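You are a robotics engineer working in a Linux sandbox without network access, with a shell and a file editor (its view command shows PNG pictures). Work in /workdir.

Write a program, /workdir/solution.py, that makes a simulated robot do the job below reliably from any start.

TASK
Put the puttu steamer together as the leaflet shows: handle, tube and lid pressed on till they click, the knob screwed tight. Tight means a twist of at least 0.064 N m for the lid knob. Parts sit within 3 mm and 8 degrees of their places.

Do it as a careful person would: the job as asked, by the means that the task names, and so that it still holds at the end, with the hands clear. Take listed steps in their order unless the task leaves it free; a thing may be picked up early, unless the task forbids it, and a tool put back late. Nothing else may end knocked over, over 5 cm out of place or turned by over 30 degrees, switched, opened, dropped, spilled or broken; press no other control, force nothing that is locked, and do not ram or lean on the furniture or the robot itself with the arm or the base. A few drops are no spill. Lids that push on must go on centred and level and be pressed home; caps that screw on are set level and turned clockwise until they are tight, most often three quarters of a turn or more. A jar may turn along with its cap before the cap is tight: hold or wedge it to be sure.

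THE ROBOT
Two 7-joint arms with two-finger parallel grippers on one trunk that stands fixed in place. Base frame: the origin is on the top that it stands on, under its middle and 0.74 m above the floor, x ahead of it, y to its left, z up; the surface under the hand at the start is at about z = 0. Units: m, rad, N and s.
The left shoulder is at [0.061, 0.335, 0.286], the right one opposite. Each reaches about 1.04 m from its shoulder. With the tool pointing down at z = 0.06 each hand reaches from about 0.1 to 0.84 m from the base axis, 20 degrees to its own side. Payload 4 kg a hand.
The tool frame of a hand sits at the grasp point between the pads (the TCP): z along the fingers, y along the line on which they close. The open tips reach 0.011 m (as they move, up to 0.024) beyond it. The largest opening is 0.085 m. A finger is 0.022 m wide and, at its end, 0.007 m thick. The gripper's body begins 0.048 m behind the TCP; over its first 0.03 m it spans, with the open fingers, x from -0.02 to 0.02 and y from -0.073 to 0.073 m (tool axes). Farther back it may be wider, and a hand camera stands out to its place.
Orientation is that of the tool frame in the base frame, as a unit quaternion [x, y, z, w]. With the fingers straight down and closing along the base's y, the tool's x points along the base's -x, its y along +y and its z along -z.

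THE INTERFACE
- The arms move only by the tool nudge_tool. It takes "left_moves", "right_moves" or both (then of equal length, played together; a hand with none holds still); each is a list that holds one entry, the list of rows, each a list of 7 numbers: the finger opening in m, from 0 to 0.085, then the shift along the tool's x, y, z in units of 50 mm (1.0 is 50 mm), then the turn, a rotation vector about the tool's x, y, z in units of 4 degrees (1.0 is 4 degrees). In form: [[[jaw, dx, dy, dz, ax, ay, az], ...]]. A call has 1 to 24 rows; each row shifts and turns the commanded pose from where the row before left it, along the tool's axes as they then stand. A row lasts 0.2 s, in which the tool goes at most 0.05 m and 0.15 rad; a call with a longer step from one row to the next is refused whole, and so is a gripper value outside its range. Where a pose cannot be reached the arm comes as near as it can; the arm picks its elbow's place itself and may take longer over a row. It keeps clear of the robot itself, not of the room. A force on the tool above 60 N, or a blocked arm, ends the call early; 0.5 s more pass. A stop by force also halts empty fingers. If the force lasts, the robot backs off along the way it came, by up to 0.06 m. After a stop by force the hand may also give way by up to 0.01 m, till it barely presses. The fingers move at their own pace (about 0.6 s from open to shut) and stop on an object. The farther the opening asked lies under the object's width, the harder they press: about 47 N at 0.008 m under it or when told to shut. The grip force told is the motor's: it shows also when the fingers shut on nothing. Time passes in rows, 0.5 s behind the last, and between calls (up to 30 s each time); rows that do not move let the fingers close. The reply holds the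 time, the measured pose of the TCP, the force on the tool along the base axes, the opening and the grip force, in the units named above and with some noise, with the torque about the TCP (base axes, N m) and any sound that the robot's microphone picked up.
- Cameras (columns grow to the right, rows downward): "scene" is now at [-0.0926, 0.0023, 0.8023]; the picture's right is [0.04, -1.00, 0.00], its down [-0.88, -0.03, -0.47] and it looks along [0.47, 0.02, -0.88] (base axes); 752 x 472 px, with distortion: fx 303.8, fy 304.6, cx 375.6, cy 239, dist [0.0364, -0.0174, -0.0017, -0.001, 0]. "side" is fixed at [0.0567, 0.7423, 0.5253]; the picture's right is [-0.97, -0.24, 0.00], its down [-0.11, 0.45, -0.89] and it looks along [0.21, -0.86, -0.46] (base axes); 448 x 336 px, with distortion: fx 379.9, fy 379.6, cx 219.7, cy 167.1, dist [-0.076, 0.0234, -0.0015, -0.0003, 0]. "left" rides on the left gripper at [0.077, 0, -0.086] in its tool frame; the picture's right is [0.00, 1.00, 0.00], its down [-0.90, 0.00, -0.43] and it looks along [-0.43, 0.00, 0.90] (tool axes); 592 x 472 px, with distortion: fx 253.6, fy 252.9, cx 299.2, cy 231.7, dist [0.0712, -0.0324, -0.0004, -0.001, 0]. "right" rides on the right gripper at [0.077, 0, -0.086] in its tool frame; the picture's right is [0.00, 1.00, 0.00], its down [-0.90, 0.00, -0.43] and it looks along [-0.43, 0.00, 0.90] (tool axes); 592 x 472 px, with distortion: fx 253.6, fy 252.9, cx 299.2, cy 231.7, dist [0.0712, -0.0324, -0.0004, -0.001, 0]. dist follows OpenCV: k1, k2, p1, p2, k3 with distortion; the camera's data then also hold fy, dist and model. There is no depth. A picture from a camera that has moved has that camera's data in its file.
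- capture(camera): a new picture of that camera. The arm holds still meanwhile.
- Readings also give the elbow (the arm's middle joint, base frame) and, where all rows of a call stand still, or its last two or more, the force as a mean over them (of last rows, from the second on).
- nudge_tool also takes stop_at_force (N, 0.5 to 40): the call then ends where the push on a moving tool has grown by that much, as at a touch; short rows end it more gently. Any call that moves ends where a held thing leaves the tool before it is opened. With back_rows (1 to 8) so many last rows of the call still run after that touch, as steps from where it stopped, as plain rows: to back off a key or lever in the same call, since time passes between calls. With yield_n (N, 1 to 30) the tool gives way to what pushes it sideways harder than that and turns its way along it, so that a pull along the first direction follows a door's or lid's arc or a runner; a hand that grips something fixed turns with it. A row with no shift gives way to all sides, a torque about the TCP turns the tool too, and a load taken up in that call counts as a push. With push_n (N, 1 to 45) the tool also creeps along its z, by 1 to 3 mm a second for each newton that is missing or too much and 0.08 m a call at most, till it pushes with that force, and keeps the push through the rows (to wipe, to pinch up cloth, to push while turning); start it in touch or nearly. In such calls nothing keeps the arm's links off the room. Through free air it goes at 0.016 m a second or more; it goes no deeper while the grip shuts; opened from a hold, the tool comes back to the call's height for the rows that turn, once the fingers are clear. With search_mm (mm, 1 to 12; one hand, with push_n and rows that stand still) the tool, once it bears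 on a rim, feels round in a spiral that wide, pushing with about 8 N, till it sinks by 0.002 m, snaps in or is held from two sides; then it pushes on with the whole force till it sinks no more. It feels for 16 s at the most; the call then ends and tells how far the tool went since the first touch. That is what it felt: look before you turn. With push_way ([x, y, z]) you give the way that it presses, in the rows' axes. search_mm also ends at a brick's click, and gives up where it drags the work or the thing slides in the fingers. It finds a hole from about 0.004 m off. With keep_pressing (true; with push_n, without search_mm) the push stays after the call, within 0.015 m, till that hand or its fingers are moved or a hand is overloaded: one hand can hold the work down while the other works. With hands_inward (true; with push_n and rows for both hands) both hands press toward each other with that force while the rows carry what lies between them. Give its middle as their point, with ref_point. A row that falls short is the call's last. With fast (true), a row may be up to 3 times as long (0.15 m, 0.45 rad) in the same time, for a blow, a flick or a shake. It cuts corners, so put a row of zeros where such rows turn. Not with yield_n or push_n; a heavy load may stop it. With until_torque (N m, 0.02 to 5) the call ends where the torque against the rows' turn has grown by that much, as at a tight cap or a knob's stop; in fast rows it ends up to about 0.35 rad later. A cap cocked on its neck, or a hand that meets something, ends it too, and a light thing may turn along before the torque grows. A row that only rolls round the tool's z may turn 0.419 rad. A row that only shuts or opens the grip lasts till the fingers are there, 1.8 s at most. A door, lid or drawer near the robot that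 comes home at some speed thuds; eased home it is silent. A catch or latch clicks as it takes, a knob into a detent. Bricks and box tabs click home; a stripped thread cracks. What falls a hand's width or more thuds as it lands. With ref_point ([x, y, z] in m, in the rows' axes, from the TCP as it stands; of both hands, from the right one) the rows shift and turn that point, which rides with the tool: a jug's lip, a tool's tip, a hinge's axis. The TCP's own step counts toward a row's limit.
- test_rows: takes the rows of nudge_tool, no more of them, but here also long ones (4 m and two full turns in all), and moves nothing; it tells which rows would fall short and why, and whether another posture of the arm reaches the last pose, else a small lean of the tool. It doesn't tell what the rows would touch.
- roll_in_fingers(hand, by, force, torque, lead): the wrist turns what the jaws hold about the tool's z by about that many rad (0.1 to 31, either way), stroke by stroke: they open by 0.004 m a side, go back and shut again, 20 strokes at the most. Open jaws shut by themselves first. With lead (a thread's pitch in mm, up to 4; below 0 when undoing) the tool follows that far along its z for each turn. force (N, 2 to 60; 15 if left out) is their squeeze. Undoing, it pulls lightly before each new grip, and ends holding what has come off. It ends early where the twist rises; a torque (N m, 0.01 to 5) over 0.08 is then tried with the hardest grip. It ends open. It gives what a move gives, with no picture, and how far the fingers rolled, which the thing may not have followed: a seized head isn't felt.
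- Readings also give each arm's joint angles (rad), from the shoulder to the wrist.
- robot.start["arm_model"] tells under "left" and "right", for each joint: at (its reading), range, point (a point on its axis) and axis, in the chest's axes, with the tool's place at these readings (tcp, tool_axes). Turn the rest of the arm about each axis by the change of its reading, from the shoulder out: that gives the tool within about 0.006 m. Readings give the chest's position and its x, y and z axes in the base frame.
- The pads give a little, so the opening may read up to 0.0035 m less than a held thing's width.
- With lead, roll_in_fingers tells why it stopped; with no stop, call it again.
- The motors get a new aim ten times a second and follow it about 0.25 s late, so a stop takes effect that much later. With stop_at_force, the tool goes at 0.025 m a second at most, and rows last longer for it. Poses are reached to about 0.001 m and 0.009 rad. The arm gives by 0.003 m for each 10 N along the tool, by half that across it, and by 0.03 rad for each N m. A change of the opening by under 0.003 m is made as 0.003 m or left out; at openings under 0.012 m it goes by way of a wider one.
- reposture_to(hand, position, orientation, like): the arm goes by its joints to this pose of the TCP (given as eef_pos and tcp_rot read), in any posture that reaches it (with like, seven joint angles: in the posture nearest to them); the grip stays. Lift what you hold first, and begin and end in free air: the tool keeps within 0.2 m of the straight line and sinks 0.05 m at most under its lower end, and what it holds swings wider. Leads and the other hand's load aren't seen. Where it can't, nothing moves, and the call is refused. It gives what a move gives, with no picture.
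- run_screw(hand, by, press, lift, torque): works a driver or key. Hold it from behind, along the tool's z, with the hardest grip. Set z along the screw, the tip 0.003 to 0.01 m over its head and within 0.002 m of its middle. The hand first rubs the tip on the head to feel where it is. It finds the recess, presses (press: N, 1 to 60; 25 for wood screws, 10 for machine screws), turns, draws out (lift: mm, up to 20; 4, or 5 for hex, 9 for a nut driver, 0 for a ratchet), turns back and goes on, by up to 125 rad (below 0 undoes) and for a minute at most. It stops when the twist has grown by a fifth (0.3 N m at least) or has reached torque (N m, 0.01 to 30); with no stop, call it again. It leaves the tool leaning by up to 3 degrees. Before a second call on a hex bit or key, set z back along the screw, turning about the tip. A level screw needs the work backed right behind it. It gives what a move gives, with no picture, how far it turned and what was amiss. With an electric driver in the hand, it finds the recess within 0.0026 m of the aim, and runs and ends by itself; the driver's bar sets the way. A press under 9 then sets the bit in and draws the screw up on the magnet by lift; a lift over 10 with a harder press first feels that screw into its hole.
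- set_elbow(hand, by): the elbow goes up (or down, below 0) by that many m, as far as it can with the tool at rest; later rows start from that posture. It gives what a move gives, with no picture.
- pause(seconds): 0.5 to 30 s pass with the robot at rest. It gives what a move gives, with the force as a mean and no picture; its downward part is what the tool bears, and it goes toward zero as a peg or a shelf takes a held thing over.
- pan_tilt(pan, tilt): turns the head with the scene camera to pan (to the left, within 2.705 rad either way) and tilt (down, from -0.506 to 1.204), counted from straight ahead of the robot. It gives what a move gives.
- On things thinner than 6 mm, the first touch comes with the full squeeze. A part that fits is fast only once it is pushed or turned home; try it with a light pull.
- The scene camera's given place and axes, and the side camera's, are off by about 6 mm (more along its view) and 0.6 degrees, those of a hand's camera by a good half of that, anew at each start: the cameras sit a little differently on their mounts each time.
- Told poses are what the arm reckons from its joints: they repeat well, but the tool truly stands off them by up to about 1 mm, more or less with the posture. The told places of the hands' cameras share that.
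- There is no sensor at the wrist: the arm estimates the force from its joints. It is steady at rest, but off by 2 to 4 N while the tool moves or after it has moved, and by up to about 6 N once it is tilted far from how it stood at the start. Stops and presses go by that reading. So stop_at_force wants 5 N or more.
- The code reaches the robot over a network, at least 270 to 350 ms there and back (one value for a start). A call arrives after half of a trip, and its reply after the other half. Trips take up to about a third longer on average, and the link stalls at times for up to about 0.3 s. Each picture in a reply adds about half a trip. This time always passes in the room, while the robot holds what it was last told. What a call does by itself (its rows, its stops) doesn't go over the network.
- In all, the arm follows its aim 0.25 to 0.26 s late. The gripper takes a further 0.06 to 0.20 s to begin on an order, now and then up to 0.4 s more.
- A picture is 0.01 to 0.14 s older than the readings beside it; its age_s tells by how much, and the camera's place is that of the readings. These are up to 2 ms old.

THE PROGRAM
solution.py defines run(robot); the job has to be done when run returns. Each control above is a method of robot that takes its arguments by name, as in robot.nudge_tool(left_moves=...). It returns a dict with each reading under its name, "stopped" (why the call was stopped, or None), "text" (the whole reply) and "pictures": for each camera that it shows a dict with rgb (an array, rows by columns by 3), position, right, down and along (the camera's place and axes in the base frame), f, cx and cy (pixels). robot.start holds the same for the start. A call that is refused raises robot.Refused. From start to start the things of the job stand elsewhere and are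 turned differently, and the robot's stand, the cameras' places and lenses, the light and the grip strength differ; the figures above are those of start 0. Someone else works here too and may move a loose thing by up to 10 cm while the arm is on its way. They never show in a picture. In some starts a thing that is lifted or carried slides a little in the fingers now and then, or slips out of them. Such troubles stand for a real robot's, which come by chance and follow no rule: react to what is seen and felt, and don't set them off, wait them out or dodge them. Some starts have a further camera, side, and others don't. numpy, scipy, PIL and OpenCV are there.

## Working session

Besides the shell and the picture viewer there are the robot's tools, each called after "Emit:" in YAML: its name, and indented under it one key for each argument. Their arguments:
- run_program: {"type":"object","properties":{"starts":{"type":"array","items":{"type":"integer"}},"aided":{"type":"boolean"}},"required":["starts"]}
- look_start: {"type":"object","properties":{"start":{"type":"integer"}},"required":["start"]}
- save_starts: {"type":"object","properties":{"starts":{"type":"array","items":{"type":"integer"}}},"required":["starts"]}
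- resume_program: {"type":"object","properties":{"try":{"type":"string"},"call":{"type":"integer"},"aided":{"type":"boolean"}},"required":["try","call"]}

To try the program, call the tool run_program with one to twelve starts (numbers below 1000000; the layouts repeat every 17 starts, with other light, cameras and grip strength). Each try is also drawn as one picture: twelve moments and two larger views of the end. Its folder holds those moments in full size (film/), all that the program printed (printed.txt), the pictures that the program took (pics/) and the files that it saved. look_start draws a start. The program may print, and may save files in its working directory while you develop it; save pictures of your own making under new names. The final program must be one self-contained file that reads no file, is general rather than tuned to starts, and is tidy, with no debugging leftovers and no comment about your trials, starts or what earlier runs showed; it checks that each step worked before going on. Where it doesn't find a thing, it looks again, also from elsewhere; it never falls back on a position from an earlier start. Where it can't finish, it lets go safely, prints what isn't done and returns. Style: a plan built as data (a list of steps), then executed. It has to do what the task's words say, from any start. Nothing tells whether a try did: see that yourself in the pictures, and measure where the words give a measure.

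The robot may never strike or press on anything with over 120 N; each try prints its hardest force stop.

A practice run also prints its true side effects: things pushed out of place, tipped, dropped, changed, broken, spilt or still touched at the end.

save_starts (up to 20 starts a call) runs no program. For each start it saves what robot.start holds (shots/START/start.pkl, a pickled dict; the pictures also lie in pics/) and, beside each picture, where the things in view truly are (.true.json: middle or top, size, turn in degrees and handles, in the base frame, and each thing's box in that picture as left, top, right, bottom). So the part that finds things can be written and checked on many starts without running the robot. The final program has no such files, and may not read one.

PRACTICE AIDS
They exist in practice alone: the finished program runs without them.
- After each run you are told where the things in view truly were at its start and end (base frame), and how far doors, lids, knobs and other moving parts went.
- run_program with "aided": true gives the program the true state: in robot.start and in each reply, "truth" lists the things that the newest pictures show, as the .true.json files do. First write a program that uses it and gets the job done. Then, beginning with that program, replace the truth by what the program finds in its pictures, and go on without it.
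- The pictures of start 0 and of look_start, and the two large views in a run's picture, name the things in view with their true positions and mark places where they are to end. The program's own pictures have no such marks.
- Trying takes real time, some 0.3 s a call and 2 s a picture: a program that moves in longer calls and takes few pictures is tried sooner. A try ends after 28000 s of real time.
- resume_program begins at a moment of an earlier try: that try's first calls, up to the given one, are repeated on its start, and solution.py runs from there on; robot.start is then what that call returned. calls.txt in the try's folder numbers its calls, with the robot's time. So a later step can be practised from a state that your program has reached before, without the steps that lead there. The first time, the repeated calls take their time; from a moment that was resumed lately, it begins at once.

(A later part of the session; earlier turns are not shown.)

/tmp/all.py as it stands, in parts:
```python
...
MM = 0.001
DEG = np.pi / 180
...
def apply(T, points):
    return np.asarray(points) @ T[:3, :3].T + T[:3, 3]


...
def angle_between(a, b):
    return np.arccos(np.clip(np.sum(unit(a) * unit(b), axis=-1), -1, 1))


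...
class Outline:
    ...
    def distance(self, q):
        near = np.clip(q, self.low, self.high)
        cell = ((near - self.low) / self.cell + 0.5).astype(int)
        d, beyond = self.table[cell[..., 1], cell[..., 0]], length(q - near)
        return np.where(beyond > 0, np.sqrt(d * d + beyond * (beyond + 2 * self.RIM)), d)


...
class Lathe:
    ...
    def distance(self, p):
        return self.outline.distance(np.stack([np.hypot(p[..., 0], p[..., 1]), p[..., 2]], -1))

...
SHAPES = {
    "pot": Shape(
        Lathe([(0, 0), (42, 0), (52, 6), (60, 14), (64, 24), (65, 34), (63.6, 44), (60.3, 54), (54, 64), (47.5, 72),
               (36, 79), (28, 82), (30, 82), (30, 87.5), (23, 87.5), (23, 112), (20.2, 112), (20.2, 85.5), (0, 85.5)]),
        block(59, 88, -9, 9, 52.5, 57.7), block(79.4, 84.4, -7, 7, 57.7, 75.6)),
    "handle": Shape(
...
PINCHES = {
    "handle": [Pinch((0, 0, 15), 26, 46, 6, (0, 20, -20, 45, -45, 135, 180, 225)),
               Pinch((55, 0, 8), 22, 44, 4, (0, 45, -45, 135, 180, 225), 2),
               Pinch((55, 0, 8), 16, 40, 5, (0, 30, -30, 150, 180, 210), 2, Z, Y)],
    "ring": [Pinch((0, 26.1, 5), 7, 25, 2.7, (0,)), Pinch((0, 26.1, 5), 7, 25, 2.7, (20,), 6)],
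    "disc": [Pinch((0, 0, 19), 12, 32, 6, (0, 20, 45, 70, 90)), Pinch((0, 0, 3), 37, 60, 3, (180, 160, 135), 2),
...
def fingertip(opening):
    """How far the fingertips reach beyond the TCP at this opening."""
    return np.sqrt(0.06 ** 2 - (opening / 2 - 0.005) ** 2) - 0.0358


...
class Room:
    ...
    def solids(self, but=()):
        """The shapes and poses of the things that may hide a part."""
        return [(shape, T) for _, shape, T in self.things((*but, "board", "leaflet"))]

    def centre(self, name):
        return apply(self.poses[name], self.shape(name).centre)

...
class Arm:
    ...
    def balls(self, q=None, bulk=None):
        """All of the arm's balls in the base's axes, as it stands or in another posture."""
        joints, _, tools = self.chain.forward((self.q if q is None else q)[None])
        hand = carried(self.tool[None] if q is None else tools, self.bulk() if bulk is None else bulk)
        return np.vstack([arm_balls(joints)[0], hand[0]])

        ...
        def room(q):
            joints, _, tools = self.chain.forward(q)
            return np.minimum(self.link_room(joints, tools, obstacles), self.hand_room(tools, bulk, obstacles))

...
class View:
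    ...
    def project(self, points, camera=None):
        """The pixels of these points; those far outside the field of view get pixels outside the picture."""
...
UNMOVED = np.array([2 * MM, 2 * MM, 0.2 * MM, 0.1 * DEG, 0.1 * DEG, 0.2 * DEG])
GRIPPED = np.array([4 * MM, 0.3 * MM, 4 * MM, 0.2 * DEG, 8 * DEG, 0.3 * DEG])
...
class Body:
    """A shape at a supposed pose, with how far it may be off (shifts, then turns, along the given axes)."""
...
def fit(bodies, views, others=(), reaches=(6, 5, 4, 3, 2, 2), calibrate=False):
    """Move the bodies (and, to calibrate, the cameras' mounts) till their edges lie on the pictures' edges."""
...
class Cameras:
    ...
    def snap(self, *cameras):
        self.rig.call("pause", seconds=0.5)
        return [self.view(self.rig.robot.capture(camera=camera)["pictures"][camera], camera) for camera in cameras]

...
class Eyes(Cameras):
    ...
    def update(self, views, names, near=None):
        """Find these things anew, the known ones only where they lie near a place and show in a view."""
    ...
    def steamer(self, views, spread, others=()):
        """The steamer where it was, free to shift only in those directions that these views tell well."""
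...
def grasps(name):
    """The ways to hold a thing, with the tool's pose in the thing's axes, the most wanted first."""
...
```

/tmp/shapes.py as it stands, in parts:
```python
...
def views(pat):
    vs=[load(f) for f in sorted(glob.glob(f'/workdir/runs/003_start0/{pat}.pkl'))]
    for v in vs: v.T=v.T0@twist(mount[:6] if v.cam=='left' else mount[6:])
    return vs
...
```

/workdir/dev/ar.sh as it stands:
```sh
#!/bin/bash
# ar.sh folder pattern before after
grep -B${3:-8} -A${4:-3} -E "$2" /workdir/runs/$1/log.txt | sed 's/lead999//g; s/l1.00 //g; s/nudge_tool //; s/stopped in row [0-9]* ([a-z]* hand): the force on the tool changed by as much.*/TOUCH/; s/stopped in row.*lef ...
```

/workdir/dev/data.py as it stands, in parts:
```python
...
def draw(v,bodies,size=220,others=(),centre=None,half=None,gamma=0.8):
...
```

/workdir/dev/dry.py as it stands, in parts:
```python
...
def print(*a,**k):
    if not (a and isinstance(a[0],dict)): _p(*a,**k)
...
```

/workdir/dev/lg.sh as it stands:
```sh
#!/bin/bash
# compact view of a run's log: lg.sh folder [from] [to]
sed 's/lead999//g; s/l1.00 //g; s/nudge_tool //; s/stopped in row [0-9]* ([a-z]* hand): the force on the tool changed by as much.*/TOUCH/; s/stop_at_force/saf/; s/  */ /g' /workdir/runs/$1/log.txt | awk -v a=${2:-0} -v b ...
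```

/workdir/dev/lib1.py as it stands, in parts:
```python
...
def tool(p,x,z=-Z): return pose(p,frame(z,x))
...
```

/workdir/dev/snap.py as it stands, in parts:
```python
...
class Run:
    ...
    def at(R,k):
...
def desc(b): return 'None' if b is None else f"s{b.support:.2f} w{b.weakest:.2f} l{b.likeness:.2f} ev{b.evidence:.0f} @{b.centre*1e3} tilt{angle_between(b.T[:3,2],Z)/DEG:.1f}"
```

View /tmp/o.png

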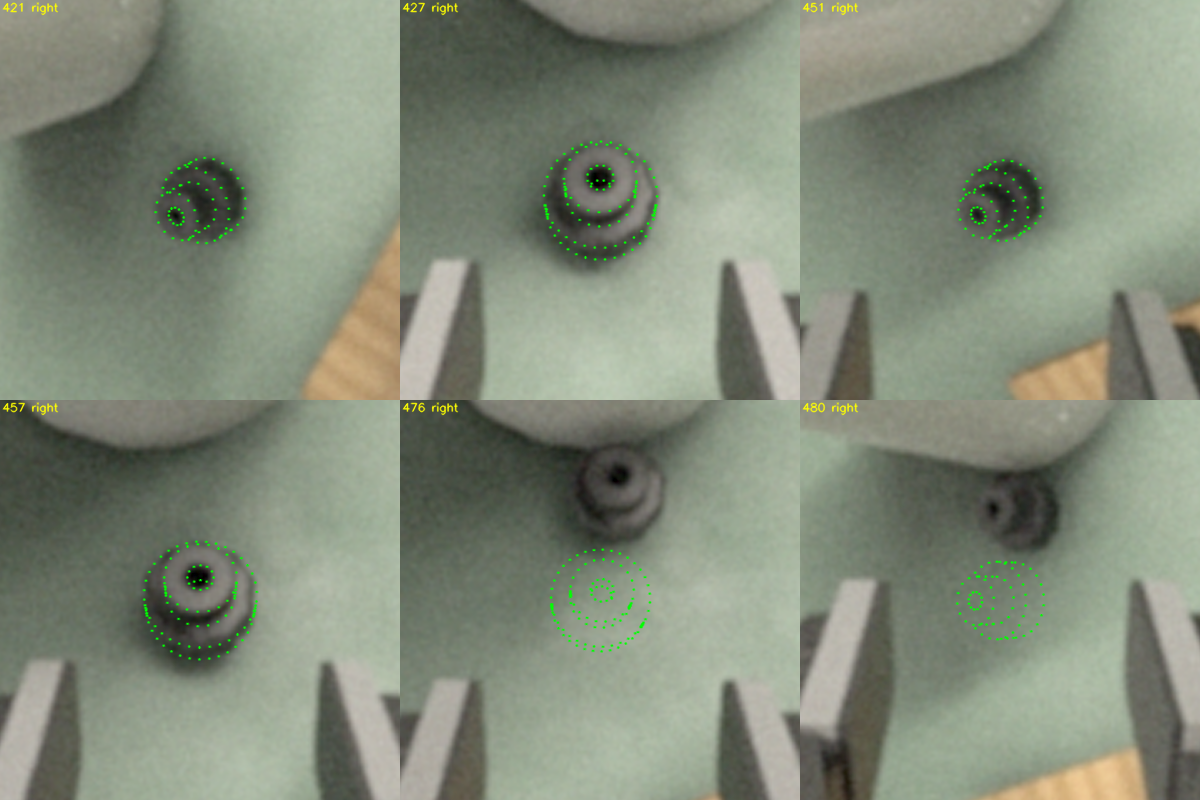

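```bash
cd /workdir; cat > /tmp/a.py <<'E'
exec(open('/workdir/dev/data.py').read())
for name in SHAPES:
    if name not in PINCHES: continue
    seen=set()
    for g in grasps(name):
        key=(g.width,tuple(np.round(g.tool[:3,3],4)),tuple(np.round(g.tool[:3,2],2)))
        if key in seen: continue
        seen.add(key)
        s,tip=g.width/2,fingertip(g.width)
        face=np.array([(x,y*(s+d),tip-z) for x in np.arange(-11,11.1,1)*MM for z in np.arange(0,37,1)*MM for y in (-1,1) for d in (0,)])
        # the true width at which the pads first touch
        w=None
        for ww in np.arange(g.opening,0,-0.0004):
            f=face.copy();f[:,1]=np.sign(f[:,1])*ww/2;f[:,2]+=fingertip(ww)-tip
            d=SHAPES[name].distance(apply(g.tool,f))
            if d.min()<=0: w=ww;break
        f[:,1]-=np.sign(f[:,1])*0.0005;t=f[(SHAPES[name].distance(apply(g.tool,f))<=0)&(f[:,1]>0)]
        print(name,f'cost {g.cost:.1f} lean {angle_between(g.tool[:3,2],-Z)/DEG:.0f} w {g.width*1e3:.1f} touch {w*1e3:.1f}','patch x',np.round(t[:,0][[t[:,0].argmin(),t[:,0].argmax()]]*1e3) if len(t) else '', 'depth',np.round((fingertip(w)-np.sort(t[:,2])[[-1,0]])*1e3) if len(t) else '','  <<<' if abs(w-g.width)>0.002 else '')
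E
export OMP_NUM_THREADS=1 OPENBLAS_NUM_THREADS=1; python /tmp/a.py
```

```text
handle cost 0.0 lean 0 w 26.0 touch 26.0 patch x [-8.  8.] depth [ 0. 12.] 
handle cost 0.7 lean 20 w 26.0 touch 26.0 patch x [-9. 10.] depth [ 0. 14.] 
handle cost 0.7 lean 20 w 26.0 touch 26.0 patch x [-9. 10.] depth [ 0. 14.] 
handle cost 1.5 lean 45 w 26.0 touch 26.0 patch x [-10.  11.] depth [ 0. 16.] 
handle cost 1.5 lean 45 w 26.0 touch 26.0 patch x [-10.  11.] depth [ 0. 16.] 
handle cost 2.0 lean 0 w 22.0 touch 20.4 patch x [-11.   0.] depth [ 0. 12.] 
handle cost 2.0 lean 90 w 16.0 touch 16.8 patch x [-11.  11.] depth [ 0. 15.] 
handle cost 3.2 lean 90 w 16.0 touch 16.8 patch x [-11.  11.] depth [ 0. 23.] 
handle cost 3.2 lean 90 w 16.0 touch 16.8 patch x [-11.  11.] depth [ 0. 21.] 
handle cost 3.3 lean 135 w 26.0 touch 26.0 patch x [-10.  11.] depth [ 0. 22.] 
handle cost 3.3 lean 135 w 26.0 touch 26.0 patch x [-10.  11.] depth [ 0. 22.] 
handle cost 3.5 lean 45 w 22.0 touch 21.2 patch x [ 3. 11.] depth [ 4. 20.] 
handle cost 3.5 lean 45 w 22.0 touch 20.4 patch x [-9.  5.] depth [0. 7.] 
handle cost 3.6 lean 180 w 26.0 touch 26.0 patch x [-8.  8.] depth [ 0. 20.] 
handle cost 5.3 lean 135 w 22.0 touch 21.6 patch x [-11.  -4.] depth [10. 25.] 
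handle cost 5.3 lean 135 w 22.0 touch 20.4 patch x [-5. 11.] depth [0. 9.] 
handle cost 5.6 lean 180 w 22.0 touch 20.4 patch x [ 0. 11.] depth [ 0. 11.] 
handle cost 5.6 lean 90 w 16.0 touch 16.8 patch x [-11.  11.] depth [ 0. 23.] 
handle cost 5.6 lean 90 w 16.0 touch 16.8 patch x [-11.  11.] depth [ 0. 15.] 
handle cost 5.6 lean 90 w 16.0 touch 16.8 patch x [-11.  11.] depth [ 0. 21.] 
ring cost 0.0 lean 0 w 7.0 touch 11.4 patch x  depth    <<<
ring cost 5.9 lean 20 w 7.0 touch 12.2 patch x [11. 11.] depth [4. 7.]   <<<
disc cost 0.0 lean 0 w 12.0 touch 12.0 patch x [-2.  2.] depth [ 0. 12.] 
disc cost 0.7 lean 20 w 12.0 touch 12.0 patch x [-4.  4.] depth [ 0. 12.] 
disc cost 2.0 lean 180 w 37.0 touch 37.2 patch x [-4.  4.] depth [0. 6.] 
disc cost 2.7 lean 160 w 37.0 touch 43.6 patch x [-8. -5.] depth [0. 1.]   <<<
disc cost 3.0 lean 0 w 44.6 touch 44.8 patch x [-5.  5.] depth [3. 5.] 
disc cost 3.5 lean 135 w 37.0 touch 44.8 patch x [-7. -4.] depth [0. 2.]   <<<
disc cost 4.0 lean 30 w 44.6 touch 44.8 patch x [-2.  6.] depth [0. 4.] 
disc cost 5.1 lean 60 w 44.6 touch 44.8 patch x [ 6. 10.] depth [0. 4.] 
disc cost 5.7 lean 60 w 44.6 touch 44.8 patch x [-8. -4.] depth [0. 5.] 
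disc cost 6.2 lean 90 w 44.6 touch 44.8 patch x [-1.  1.] depth [0. 9.] 
disc cost 6.3 lean 120 w 44.6 touch 44.8 patch x [-3.  3.] depth [0. 8.] 
disc cost 6.4 lean 150 w 44.6 touch 44.8 patch x [-4.  4.] depth [1. 7.] 
disc cost 6.6 lean 180 w 44.6 touch 44.8 patch x [-5.  5.] depth [3. 5.] 
tube cost -0.3 lean 60 w 52.0 touch 52.2 patch x [-11.  11.] depth [ 0. 24.] 
tube cost 0.0 lean 0 w 52.0 touch 52.0 patch x [-5.  5.] depth [ 0. 20.] 
tube cost 0.2 lean 75 w 52.0 touch 52.2 patch x [-11.  11.] depth [ 4. 20.] 
tube cost 0.3 lean 45 w 52.0 touch 52.2 patch x [-11.  11.] depth [ 0. 30.] 
tube cost 0.6 lean 75 w 52.0 touch 52.2 patch x [-11.  11.] depth [ 4. 20.] 
tube cost 0.8 lean 90 w 52.0 touch 52.2 patch x [-11.  11.] depth [ 7. 17.] 
tube cost 0.8 lean 25 w 52.0 touch 52.0 patch x [-8. 10.] depth [ 0. 21.] 
tube cost 1.2 lean 90 w 52.0 touch 52.2 patch x [-11.  11.] depth [ 7. 17.] 
tube cost 1.3 lean 60 w 52.0 touch 52.2 patch x [-11.  11.] depth [ 0. 24.] 
tube cost 2.0 lean 180 w 52.0 touch 52.0 patch x [-5.  5.] depth [ 0. 24.] 
tube cost 2.1 lean 120 w 52.0 touch 52.2 patch x [-11.  11.] depth [ 0. 24.] 
tube cost 2.5 lean 120 w 52.0 touch 52.2 patch x [-11.  11.] depth [ 0. 24.] 
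tube cost 3.5 lean 135 w 52.0 touch 52.0 patch x [-11.  11.] depth [ 0. 23.] 
tube cost 5.2 lean 90 w 52.0 touch 52.0 patch x [-11.  11.] depth [ 5. 15.] 
sleeve cost 0.0 lean 0 w 60.0 touch 60.0 patch x [-6.  6.] depth [ 0. 16.] 
sleeve cost 0.7 lean 45 w 60.0 touch 60.2 patch x [-11.  11.] depth [ 0. 28.] 
sleeve cost 0.8 lean 25 w 60.0 touch 60.0 patch x [-8. 10.] depth [ 0. 17.] 
sleeve cost 1.4 lean 65 w 60.0 touch 60.2 patch x [-11.  11.] depth [ 0. 20.] 
sleeve cost 2.4 lean 90 w 60.0 touch 60.2 patch x [-11.  11.] depth [ 3. 14.] 
sleeve cost 3.7 lean 120 w 60.0 touch 60.2 patch x [-11.  11.] depth [ 0. 22.] 
lid cost 0.0 lean 0 w 58.8 touch 58.8 patch x [-5.  5.] depth [0. 9.] 
lid cost 1.7 lean 45 w 58.8 touch 58.8 patch x [-2. 11.] depth [0. 8.] 
lid cost 3.4 lean 90 w 58.8 touch 58.8 patch x [-5.  7.] depth [ 1. 11.] 
lid cost 3.6 lean 180 w 58.8 touch 58.8 patch x [-5.  5.] depth [ 0. 11.] 
lid cost 5.3 lean 135 w 58.8 touch 58.8 patch x [-7.  9.] depth [ 0. 15.] 
knob cost 0.0 lean 0 w 26.0 touch 25.2 patch x [-3.  3.] depth [0. 8.] 
knob cost 0.8 lean 25 w 26.0 touch 25.2 patch x [-4.  5.] depth [0. 9.] 
knob cost 1.5 lean 45 w 26.0 touch 25.2 patch x [-5.  7.] depth [ 0. 10.] 
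knob cost 2.0 lean 180 w 15.4 touch 15.6 patch x [-3.  3.] depth [0. 7.] 
knob cost 2.2 lean 65 w 26.0 touch 25.2 patch x [-5.  6.] depth [0. 9.] 
knob cost 2.6 lean 90 w 26.0 touch 25.2 patch x [-4.  5.] depth [1. 7.] 
knob cost 2.7 lean 160 w 15.4 touch 20.8 patch x [-9. -8.] depth [0. 0.]   <<<
knob cost 3.5 lean 135 w 15.4 touch 24.8 patch x [-8. -5.] depth [0. 1.]   <<<
knob cost 4.5 lean 135 w 26.0 touch 25.2 patch x [-5.  6.] depth [ 0. 10.] 
knob cost 6.6 lean 180 w 26.0 touch 25.2 patch x [-3.  3.] depth [0. 9.] 
```

```bash
cd /workdir; dev/ar.sh 032_start26 "handle or the steamer is not" 14 22 | cut -c1-200 | head -60; echo; dev/ar.sh 032_start28 "ring or the steamer is not" 12 16 | head -40
```

```text
 93 198 turn 0
 93 198 ===== set the handle on its tab cpu70
 93 198 locate handle cpu70
 96 205 meas #26 handle 1 -> handle s0.60 w0.60 l0.55 ev217 lead59 @[ 284.5 -183.4 21.1] e[0.5 0.6 0.1] tilt 2.2/0.0
 99 211 meas #27 handle 2 -> handle s0.54 w0.49 ev350 lead103 @[ 284.5 -183.9 19.9] e[ 0.5 0.1 -1.1] tilt 0.2/0.0
 99 211 meas #28 sleeve 2 -> sleeve s0.55 w0.54 l0.62 ev358 @[ 396.3 -203.1 38.9] e[ 1.3 -0.1 -0.1] tilt 0.3/0.0
 99 211 meas #29 lid 2 -> lid s0.55 w0.51 l0.64 ev191 lead148 @[ 173.4 -176.2 19.3] e[-0.6 -0.2 -1.7] tilt 0.5/0.0
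 99 211 meas #30 knob 2 -> knob s0.65 w0.64 l0.62 ev114 lead69 @[ 277.9 -281.3 20.6] e[ 0.9 -0.3 -0.4] tilt 1.0/0.0
106 230 confirm #32 handle cpu77
106 230 . handle s0.56 w0.48 ev539 @[ 284.1 -183.5 20.4] e[ 0.1 0.5 -0.6] tilt 0.4/0.0 3
108 234 > left {'saf': 9} z 42.0 F [ 3.5 -0.4 0. ] w 46.4 {}
109 236 held left w26.0/26.0 lean0 tilt0 off [-0.1 -0.1 0.3]
121 262 gauge #33 left cpu81
121 262 . handle s0.57 w0.56 ev213 @[194.5 148.6 131.7] e[-0.5 -0.4 0.7] tilt 0.4/1.0 | pot s0.03 w0.01 ev-690 @[247. 41.9 56.3] e[ 79.7 -14.1] yaw-0.5 2
121 262 !! TROUBLE the handle or the steamer is not where it was
121 262 PRINT set the handle on its tab: the handle or the steamer is not where it was
121 262 recover cpu81
121 262 locate pot cpu81
127 274 meas #34 pot 1 -> pot s0.56 w0.56 l0.47 ev333 lead91 @[166.8 56.9 56. ] e[-0.4 0.8] yaw-0.7
131 282 meas #35 pot 2 -> pot s0.51 w0.46 l0.55 ev564 @[167. 57.2 56. ] e[0. 1.2] yaw-0.6
131 282 hand_over left cpu86
131 282 !! TROUBLE the hands cannot meet to pass the handle
131 282 PRINT set the handle on its tab: the hands cannot meet to pass the handle
131 282 recover cpu86
131 282 locate pot cpu86
134 288 meas #36 pot 1 -> pot s0.48 w0.48 ev262 lead90 @[167.1 57.5 56.1] e[0.2 1.5] yaw-0.1
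137 294 meas #37 pot 2 -> pot s0.49 w0.47 ev558 @[167.5 56.9 56.1] e[0.5 0.9] yaw-0.6
137 294 hand_over left cpu91
137 294 !! TROUBLE the hands cannot meet to pass the handle
137 294 PRINT set the handle on its tab: the hands cannot meet to pass the handle
137 294 recover cpu91
137 294 set_down left cpu91
141 310 > left {'saf': 6} z 32.0 F [ 2.9 0.6 -2.9] w 26.0 {'stopped': "TOUCH
148 324 locate pot cpu91
151 328 meas #38 pot 1 -> pot s0.52 w0.52 ev292 lead54 @[167.1 56.7 56.1] e[0.1 0.7] yaw-0.8
154 334 meas #39 pot 2 -> pot s0.51 w0.49 ev529 @[167.4 56.7 56.1] e[0.4 0.7] yaw-0.8
154 334 locate handle cpu95
157 342 meas #40 handle 1 -> handle s0.52 w0.52 ev140 lead9 @[384.3 449.1 9.9] e[-0.7 2.1 -1.1] tilt 0.7/0.0

220 439 > left {'push_n': 9, 'search_mm': 3} z 136.8 F [ 1.8 -2.6 6.2] w 8.0 {'the left tool went since the first touch': [-0.001, 0.0016, 0.0002]}
224 441 gauge #50 left cpu82
224 441 . ring s0.41 w0.35 ev121 @[309.1 -89.9 117.7] e[-0.9 -1.9 -1.3] tilt 0.9/1.0 | pot s0.35 w0.29 ev182 @[309.1 -34.5 55.8] e[-0.7 -1.4] yaw+0.3 2
225 443 engage left cpu82
229 446 gauge #51 left cpu82
229 446 . ring s0.39 w0.33 ev95 @[307.5 -91.2 117.6] e[-0.5 -2.2 -0.4] tilt 0.9/1.0 | pot s0.36 w0.30 ev199 @[309.2 -34.6 55.8] e[-0.7 -0.5] yaw+0.2 2
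229 446 . ring s0.40 w0.39 ev109 @[307.3 -91.2 118.1] e[-0.7 -2.2 0.1] tilt 2.8/1.0 | pot s0.36 w0.30 ev198 @[309.2 -34.7 55.8] e[-0.7 -0.6] yaw+0.2 2
233 452 > left {'saf': 5} z 136.6 F [ 0.7 -0.1 -0.5] w 8.0 {'stopped': "TOUCH
234 470 > left {'push_n': 9, 'search_mm': 3} z 135.6 F [-1.8 -0.5 7.1] w 8.0 {'the left tool went since the first touch': [0.0079, 0.0024, -0.0007]}
238 472 gauge #52 left cpu83
238 472 . ring s0.40 w0.39 ev110 @[317.4 -93. 118.6] e[-0.6 -2. -0.4] tilt 2.0/2.0 | pot s0.16 w0.10 ev-467 @[310.4 -34.4 55.7] e[-5.8 4.6] yaw-0.9 2
238 472 . ring s0.37 w0.33 ev78 @[317.4 -92.9 117.7] e[-0.6 -1.9 -1.3] tilt 2.6/2.0 | pot s0.18 w0.16 ev-360 @[312.8 -35.4 56. ] e[-3.7 3.7] yaw-1.2 2
238 472 !! TROUBLE the ring or the steamer is not where it was
238 472 PRINT set the gasket on the neck: the ring or the steamer is not where it was
238 472 recover cpu84
239 475 locate pot cpu84
244 485 meas #53 pot 1 -> pot s0.48 w0.48 l0.50 ev287 lead268 @[315.6 -41.1 55.9] e[ 0. -2.1] yaw-0.4
247 491 meas #54 pot 2 -> pot s0.45 w0.40 ev447 lead476 @[315.4 -41.2 55.8] e[-0.4 -2.2] yaw-0.5
247 491 hand_over left cpu89
247 491 !! TROUBLE the hands cannot meet to pass the ring
247 491 PRINT set the gasket on the neck: the hands cannot meet to pass the ring
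247 491 recover cpu89
247 491 locate pot cpu89
250 498 meas #55 pot 1 -> pot s0.48 w0.48 ev257 lead261 @[315.3 -40.9 55.7] e[-0.5 -2. ] yaw-0.5
253 504 meas #56 pot 2 -> pot s0.46 w0.44 ev477 lead499 @[315.5 -40.8 55.6] e[-0.1 -1.9] yaw-0.4
253 504 hand_over left cpu93
253 504 !! TROUBLE the hands cannot meet to pass the ring
253 504 PRINT set the gasket on the neck: the hands cannot meet to pass the ring
253 504 recover cpu93
253 504 set_down left cpu93
```

```bash
cd /workdir; grep -m1 mounts runs/032_start28/log.txt; W=190 dev/lg.sh 032_start28 150 225 | grep -v 'cpu[0-9]*$' | head -50; cat dev/dry.py
```

```text
 51   99 mounts ('scene', array([ 0.1, -2.1, -1.1,  0.4, -0.1, -0. ])) ('left', array([-3.1, -2.1,  6.4, -0.1,  0.3, -0.1])) ('right', array([ 0.2,  0.7, -3.6, -0.1,  0.2, -0.1]))
163 337 . pot s0.37 w0.27 ev158 @[312.2 -82.5 55.4] e[ 0.1 -2.6] yaw-0.1 2
163 337 . pot s0.41 w0.32 ev229 @[312.3 -82.9 55.4] e[ 0.1 -2.9] yaw-0.2 | handle s0.39 w0.35 ev119 @[310.4 35.7 66.6] e[-0.6 -2.3 -2.4] tilt 7.7/0.0 2
163 337 . pot s0.41 w0.32 ev238 @[312.1 -82.7 55.4] e[-0.1 -2.7] yaw-0.0 | handle s0.15 w0.15 ev-222 @[306.7 37.1 72.1] e[-4.3 -0.9 3.1] tilt 1.3/0.0 2
163 337 . pot s0.38 w0.28 ev174 @[312.4 -82.5 55.4] e[ 0.3 -2.5] yaw-0.2 | handle s0.21 w0.19 ev-141 @[307.6 37. 80.8] e[-3.4 -1. 11.8] tilt 2.8/0.0 2
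163 337 . pot s0.39 w0.30 ev200 @[312.2 -82.5 55.4] e[ 0.1 -2.5] yaw-0.0 | handle s0.20 w0.20 ev-152 @[311.5 37.5 88.3] e[ 0.5 -0.5 19.3] tilt 13.4/0.0 2
163 337 = True [82. 0. 58.]
170 353 meas #36 ring 1 -> ring s0.70 w0.70 l0.26 ev220 @[222.8 100.1 14. ] e[-0.2 -0.9 0. ] tilt 18.9/20.0
174 360 meas #37 ring 2 -> ring s0.73 w0.69 ev470 @[222.3 100. 13.9] e[-0.7 -1. -0.1] tilt 19.5/20.0
174 360 meas #38 sleeve 2 -> None
174 360 find #39 pot 2 -> pot s0.45 w0.34 ev180 @[311.5 -33.4 55.4] e[-0.5 -1.4] yaw+0.1
174 360 meas #40 tube 2 -> tube s0.70 w0.70 ev43 lead7 @[396.5 168.3 37.3] e[-1.5 0.3 -0.7] tilt 87.7/91.0
174 360 meas #41 disc 2 -> disc s0.51 w0.45 l0.62 ev126 lead72 @[221.8 214.6 20.4] e[-0.2 0.6 -2.6] tilt 2.9/0.0
179 370 . ring s0.69 w0.64 ev680 @[222. 100.2 13.5] e[-1. -0.8 -0.5] tilt 19.7/20.0 3
181 374 > left {'saf': 9} z 42.7 F [-0.7 -1.3 -1.8] w 24.9 {}
182 375 held left w8.0/7.0 lean0 tilt20 off [ 0.3 -0.1 0.3]
192 391 . ring s0.44 w0.31 ev170 @[310. -93.5 163. ] e[-1. -1.5 0. ] tilt 1.1/0.0 | pot s0.36 w0.30 ev200 @[311.1 -33. 55.4] e[-0.8 -1. ] yaw+0.1 2
196 395 . ring s0.39 w0.35 ev96 @[311.9 -92.9 121. ] e[-0.1 -1.9 -1. ] tilt 0.4/2.0 | pot s0.37 w0.31 ev222 @[311.2 -32.8 55.5] e[-0.8 -0.8] yaw+0.1 2
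196 395 . ring s0.39 w0.35 ev96 @[311.9 -92.9 121. ] e[-0.1 -1.9 -1. ] tilt 0.5/2.0 | pot s0.37 w0.31 ev223 @[311.2 -32.8 55.5] e[-0.8 -0.8] yaw+0.1 2
198 399 > left {'saf': 5} z 136.6 F [-0.2 -0.4 -0.6] w 8.0 {'stopped': "TOUCH
201 401 . ring s0.41 w0.29 ev114 @[311.5 -92.5 118.4] e[-0.5 -1.5 -0.6] tilt 0.9/1.0 | pot s0.36 w0.30 ev202 @[310.9 -32.5 55.6] e[-1. -0.4] yaw+0.2 2
206 405 . ring s0.40 w0.38 ev121 @[311. -91.7 121.8] e[-0. -1.7 -1.2] tilt 1.2/2.0 | pot s0.36 w0.30 ev198 @[311. -32.6 55.7] e[-0.9 -0.5] yaw+0.2 2
209 410 > left {'saf': 5} z 136.6 F [ 0.3 0.3 -0.4] w 8.0 {'stopped': "TOUCH
212 412 . ring s0.39 w0.27 ev98 @[311.8 -92.5 118.6] e[-0.2 -1.5 -0.4] tilt 1.2/1.0 | pot s0.37 w0.30 ev244 @[310.9 -32.6 55.7] e[-0.9 -0.6] yaw+0.2 2
212 412 . ring s0.39 w0.27 ev97 @[311.7 -92.5 118.6] e[-0.3 -1.5 -0.4] tilt 1.1/1.0 | pot s0.37 w0.30 ev245 @[310.9 -32.6 55.8] e[-0.9 -0.6] yaw+0.2 2
217 417 . ring s0.40 w0.32 ev110 @[311.1 -92.5 121.5] e[ 0.1 -1.5 -0.5] tilt 0.1/2.0 | pot s0.37 w0.31 ev231 @[311. -32.5 55.8] e[-0.9 -0.5] yaw+0.2 2
219 421 > left {'saf': 5} z 136.6 F [ 0.4 -0.8 -0.8] w 8.0 {'stopped': "TOUCH
220 439 > left {'push_n': 9, 'search_mm': 3} z 136.8 F [ 1.8 -2.6 6.2] w 8.0 {'the left tool went since the first touch': [-0.001, 0.0016, 0.0002]}
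224 441 . ring s0.41 w0.35 ev121 @[309.1 -89.9 117.7] e[-0.9 -1.9 -1.3] tilt 0.9/1.0 | pot s0.35 w0.29 ev182 @[309.1 -34.5 55.8] e[-0.7 -1.4] yaw+0.3 2
"""Offline run of the whole plan with perfect eyes and a kinematic robot."""
exec(open('/workdir/dev/data.py').read())
import mock
W=pickle.load(open('/workdir/dev/worlds.pkl','rb'))
class M(mock.Mock):
    want=0
    def pause(m,seconds): m.r['time_s']+=seconds;return dict(m.r)
    def capture(m,camera): m.pics+=1;return {'pictures':{camera:m.start['pictures'][camera]}}
    def nudge_tool(m,**k):
        if 'until_torque' in k:
            m.strokes=getattr(m,'strokes',0)+1
            if m.strokes>2: return dict(m.r,stopped='the torque grew')
        try: r=super().nudge_tool(**k)
        except AssertionError: return dict(m.r,**{'out of reach':1})
        for h in HANDS:
            if h+'_moves' in k and k[h+'_moves'][0][-1][0]==0: r[h+'_gripper_width']=m.r[h+'_gripper_width']=m.want.get(h,0)
            elif h+'_moves' in k and m.shut.get(h): m.want[h]=0
            if h+'_moves' in k: m.shut[h]=k[h+'_moves'][0][-1][0]==0
            if m.C[h].slack(np.array(m.r[h+'_joint angles']))<0: print('   LIMIT',h,np.array(m.r[h+'_joint angles']))
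        r['heard']='snap' if 'push_n' in k else None
        return r
    def roll_in_fingers(m,**k): return dict(m.r,**{'fingers rolled':3})
def fakeview(self,picture,camera):
    T=self.rig.arms[HANDS.index(camera)].tool@LENS if camera in HANDS else np.eye(4)
    return types.SimpleNamespace(pose=T,eye=T[:3,3])
Cameras.view=fakeview
def measure_table(room,view): room.back,room.right,room.left=world['table']
def update(self,views,names=(),near=None):
    if near is None: self.room.poses.update({k:world['poses'][k] for k in names if k not in self.room.mounted and k not in self.room.poses})
Eyes.update=update
def find_boards(self,views): self.room.boards=world['boards']
Eyes.find_boards=find_boards
def calibrate(self):
    for arm in self.rig.arms:
        own,target=[],self.room.poses['pot'][:3,3]+0.08*Z
        for _ in range(4): own.append(self.look(target,0.2,(15,35,50),unlike(own,target,roll=1.2),'pot',arm))
    return self.glance()
Eyes.calibrate=calibrate
def study(self,name,place):
    views=[]
    for _ in range(2): views.append(self.look(place,0.15+self.room.shape(name).radius,(10,25,40),unlike(views,place),name))
    return views
Eyes.study=study;Eyes.stirs=lambda s,k,v:n==6;Eyes.spot=lambda *a,**k:None;Eyes.confirm=lambda *a:None;Eyes.gauge=lambda *a,**k:None
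def examine(self,name,views):
    s=SEATS[name];self.room.mount(name,pose((s.out,0,s.home if name in seen else s.loose)));seen.add(name);return True
Eyes.examine=examine
_c=Hands.close_on
def close_on(self,arm,grasp,T):
    self.rig.robot.want[arm.hand]=grasp.width;tool=T@grasp.tool
    log.append(f'{arm.hand[0]}:w{grasp.width*1e3:.0f} lean{angle_between(grasp.tool[:3,2],-Z)/DEG:.0f} tilt{angle_between(tool[:3,2],-Z)/DEG:.0f}');_c(self,arm,grasp,T);self.rig.robot.want[arm.hand]=grasp.width
Hands.close_on=close_on
_p=print
def print(*a,**k):
    if not (a and isinstance(a[0],dict)): _p(*a,**k)
ATTEMPTS=2
_r=Job.roomy_turn
def roomy(s):
    a=_r(s);log.append(f'turn{a/DEG:.0f}');return a
Job.roomy_turn=roomy
for n in map(int,sys.argv[1:]):
    world=W[n];seen=set();m=M(types.SimpleNamespace(**globals()),n);m.want={};m.shut={};m.pics=0;job=Job(m);log=[];t00=time.process_time()
    for step in PLAN:
        t0=time.process_time();ok=carry_out(job,step)
        if step.arguments: log.append(f'[{step.arguments[0]} {time.process_time()-t0:.0f}s]')
        if not ok: log.append('FAILED');break
    print(n,' '.join(log),f"| calls {m.calls} pics {m.pics} sim {m.r['time_s']:.0f} cpu {time.process_time()-t00:.0f}",flush=True)
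```

```bash
cd /workdir; W=190 dev/lg.sh 032_start28 0 52 | grep -v 'cpu[0-9]*$' | head -24; cat > /tmp/a.py <<'E'
exec(open('/workdir/dev/snap.py').read())
R=Run('032_start28')
ims=[]
for k in (45,46):
    j,s,a=R.at(k);views=a[1];arm=a[0]
    pot=j.eyes.steamer(views,UNMOVED);part=Body(SHAPES['ring'],arm.held,GRIPPED,arm.tool[:3,:3]);fit([part,pot],views,j.room.solids(but=('pot',)))
    print(s['what'],desc(part),desc(pot))
    for v in views[-2:]:
        c=v.project(part.centre[None])[0]
        ims.append(draw(v,[part,pot],480,[(part.shape,part.T)],centre=c,half=90,gamma=0.8))
Image.fromarray(np.vstack([np.hstack(ims[:2]),np.hstack(ims[2:])])).save('/tmp/o.png')
E
export OMP_NUM_THREADS=1 OPENBLAS_NUM_THREADS=1; python /tmp/a.py
```

```text
 3 3 find #0 leaflet 3 -> leaflet s0.55 w0.28 l0.67 ev188 @[ 627.9 -105.1 132.5] 
 3 3 find #1 pot 3 -> pot s0.44 w0.42 l0.61 ev320 @[305.2 -81.7 55.9] e[-1.7 -2.6] yaw+0.5
 3 3 find #2 tube 3 -> tube s0.35 w0.21 l0.64 ev55 @[401.2 169.8 26.2] e[ 3.2 1.8 -11.8] tilt 91.7/91.0
 7 9 = False
 51 99 meas #7 pot 8 -> pot s0.30 w0.23 l0.64 ev14 @[307.2 -79.2 55.9] e[ 0.3 -0.3] yaw+0.4
 51 99 . pot s0.41 w0.35 l0.64 ev1259 @[307. -80.2 55.9] e[ 0.1 -1.2] yaw+0.4 9
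 51 99 meas #8 pot 8 -> pot s0.40 w0.35 ev1147 @[307. -80.2 55.7] e[ 0.1 -1.3] yaw+0.4
 51 99 . pot s0.41 w0.35 ev1237 @[306.9 -80.1 55.8] e[ 0. -1.1] yaw+0.4 9
 51 99 mounts ('scene', array([ 0.1, -2.1, -1.1, 0.4, -0.1, -0. ])) ('left', array([-3.1, -2.1, 6.4, -0.1, 0.3, -0.1])) ('right', array([ 0.2, 0.7, -3.6, -0.1, 0.2, -0.1]))
 51 99 find #12 leaflet 9 -> leaflet s0.50 w0.53 l0.68 ev109 @[ 633.8 -107.3 132.5] 
 51 99 find #13 tube 9 -> tube s0.43 w0.34 l0.50 ev182 @[399.8 166.5 36.4] e[ 1.8 -1.5 -1.6] tilt 90.5/91.0
 51 99 find #14 ring 9 -> ring s0.61 w0.48 l0.50 ev579 @[222.4 101. 12.3] e[-0.6 -0. -1.7] tilt 19.9/20.0
 51 99 find #15 sleeve 9 -> sleeve s0.50 w0.46 l0.74 ev134 @[ 426.6 -409.9 35.1] e[ 0.6 -3.9 -0.9] tilt 18.2/17.0
 51 99 find #16 handle 9 -> handle s0.43 w0.30 l0.61 ev299 @[ 254.1 -274.5 17.2] e[-1.9 -3.5 -3.8] tilt 178.2/0.0
 51 99 find #17 disc 9 -> disc s0.41 w0.36 l0.66 ev118 @[222.1 213.2 21.4] e[ 0.1 -0.8 -1.6] tilt 0.3/0.0
 51 99 find #18 lid 9 -> lid s0.29 w0.19 l0.58 ev-13 @[ 313.8 -395.6 23.8] e[-1.2 -1.6 2.8] tilt 8.9/0.0
 51 99 find #19 knob 9 -> knob s0.33 w0.24 l0.55 ev12 @[ 247. -414.9 12.6] e[-1. -4.9 1.6] tilt 84.2/4.0
 51 99 turn -20
gauge s0.39 w0.35 l1.00 ev99 @[311.83 -92.74 120.93] tilt0.3 s0.38 w0.33 l1.00 ev270 @[311.11 -33.    55.52] tilt0.1
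gauge s0.40 w0.28 l1.00 ev102 @[311.49 -92.43 118.35] tilt0.9 s0.38 w0.33 l1.00 ev270 @[310.92 -32.64  55.63] tilt0.1
```

View /tmp/o.png

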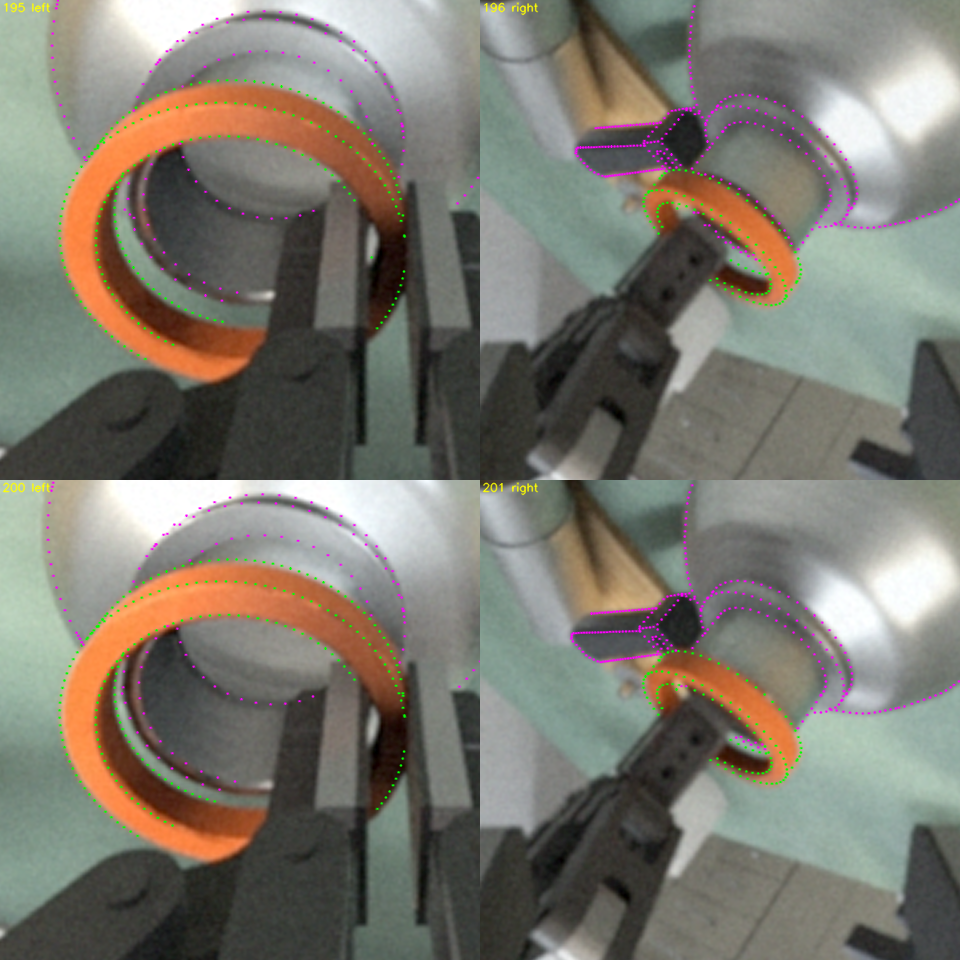

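```bash
cd /workdir; dev/ar.sh 032_start40 "out of reach" 8 1 | cut -c1-330 | head -14; cat > /tmp/a.py <<'E'
exec(open('/workdir/dev/snap.py').read())
R=Run('032_start40')
N=[n for n,name,a,r in R.replies if any('out of reach' in k for k in r)][0]
j,s,a=R.at(0);
for n,name,a,r in R.replies:
    if name!='capture' and n<=N: j.rig.readings.update(r)
    if N-3<=n<=N and name!='capture':
        L,Rr=j.rig.arms
        d=cdist(L.balls()[:,:3],Rr.balls()[:,:3])-L.balls()[:,3:]-Rr.balls()[:,3];i,k=np.unravel_index(d.argmin(),d.shape)
        dd=cdist(j.rig.fixed[:,:3],Rr.balls()[2:,:3])-j.rig.fixed[:,3:]-Rr.balls()[2:,3]
        print(n,name,a.get('hand'),'L',L.tool[:3,3],L.q,'\n    R',Rr.tool[:3,3],Rr.tool[:3,2],Rr.q,'gap',d.min(),L.balls()[i],Rr.balls()[k],'fixed',dd.min())
        if n==N: print([ (k,v) for k,v in r.items() if 'reach' in k])
E
export OMP_NUM_THREADS=1 OPENBLAS_NUM_THREADS=1; python /tmp/a.py; grep -l "out of reach" runs/03*/log.txt
```

```text
269 519 . pot s0.46 w0.43 ev462 @[306.1 -81. 56.4] e[0.1 0.7] yaw-0.5 | disc s0.34 w0.18 ev28 @[248.1 -96. 123.9] e[ 0.1 -2. 5.9] tilt 5.4/0.0 2
269 519 = True [ 0. 0. 105.3]
269 519 ===== set the tube over the neck cpu78
269 519 locate tube cpu78
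274 530 meas #58 tube 1 -> tube s0.54 w0.54 l0.55 ev175 lead124 @[270.4 344.3 28. ] e[-0.6 -0.7 0. ] tilt 91.4/91.0
277 536 meas #59 tube 2 -> tube s0.54 w0.54 l0.60 ev413 lead262 @[270.4 344.7 27.7] e[-0.6 -0.3 -0.3] tilt 91.3/91.0
286 554 confirm #61 tube cpu81
286 554 . tube s0.55 w0.54 ev697 @[270.8 344.6 27.9] e[-0.2 -0.4 -0.1] tilt 91.5/91.0 3
287 556 > right {} z 60.6 F [-0.6 -1.5 -0.4] w 84.8 {'right hand out of reach, approached as far as the arm can': 'row 4 (row 4: the arm would meet the other arm; short by 0.006 m 
287 556 !! TROUBLE the right arm stopped: right hand out of reach, approached as far as the arm can
287 556 PRINT set the tube over the neck: the right arm stopped: right hand out of reach, approached as far as the arm can
287 556 recover cpu81
284 nudge_tool None L [0.4  0.37 0.53] [-0.38 -0.52  0.01  1.88 -0.39  0.93  0.49] 
    R [0.24 0.31 0.08] [ 0.15  0.33 -0.93] [ 1.34  0.84  0.01  1.42  0.13  0.53 -0.98] gap 0.07758489395107865 [0.02 0.32 0.36 0.07] [0.19 0.21 0.37 0.06] fixed 0.05716046570065965
285 pause None L [0.4  0.37 0.53] [-0.38 -0.52  0.01  1.88 -0.39  0.93  0.49] 
    R [0.24 0.31 0.08] [ 0.15  0.33 -0.93] [ 1.34  0.83  0.01  1.42  0.13  0.53 -0.98] gap 0.07770536832963365 [0.02 0.32 0.36 0.07] [0.19 0.21 0.37 0.06] fixed 0.05727217341375189
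287 nudge_tool None L [0.4  0.37 0.53] [-0.38 -0.52  0.01  1.88 -0.39  0.93  0.49] 
    R [0.24 0.33 0.06] [ 0.27  0.09 -0.96] [ 1.48  1.02  0.12  1.04  0.19  0.95 -1.04] gap 0.009220424171040596 [0.02 0.32 0.36 0.07] [0.15 0.3  0.36 0.06] fixed -0.0037096951598720104
[('right hand out of reach, approached as far as the arm can', 'row 4 (row 4: the arm would meet the other arm; short by 0.006 m and 0.07 rad)')]
runs/032_start40/log.txt
```

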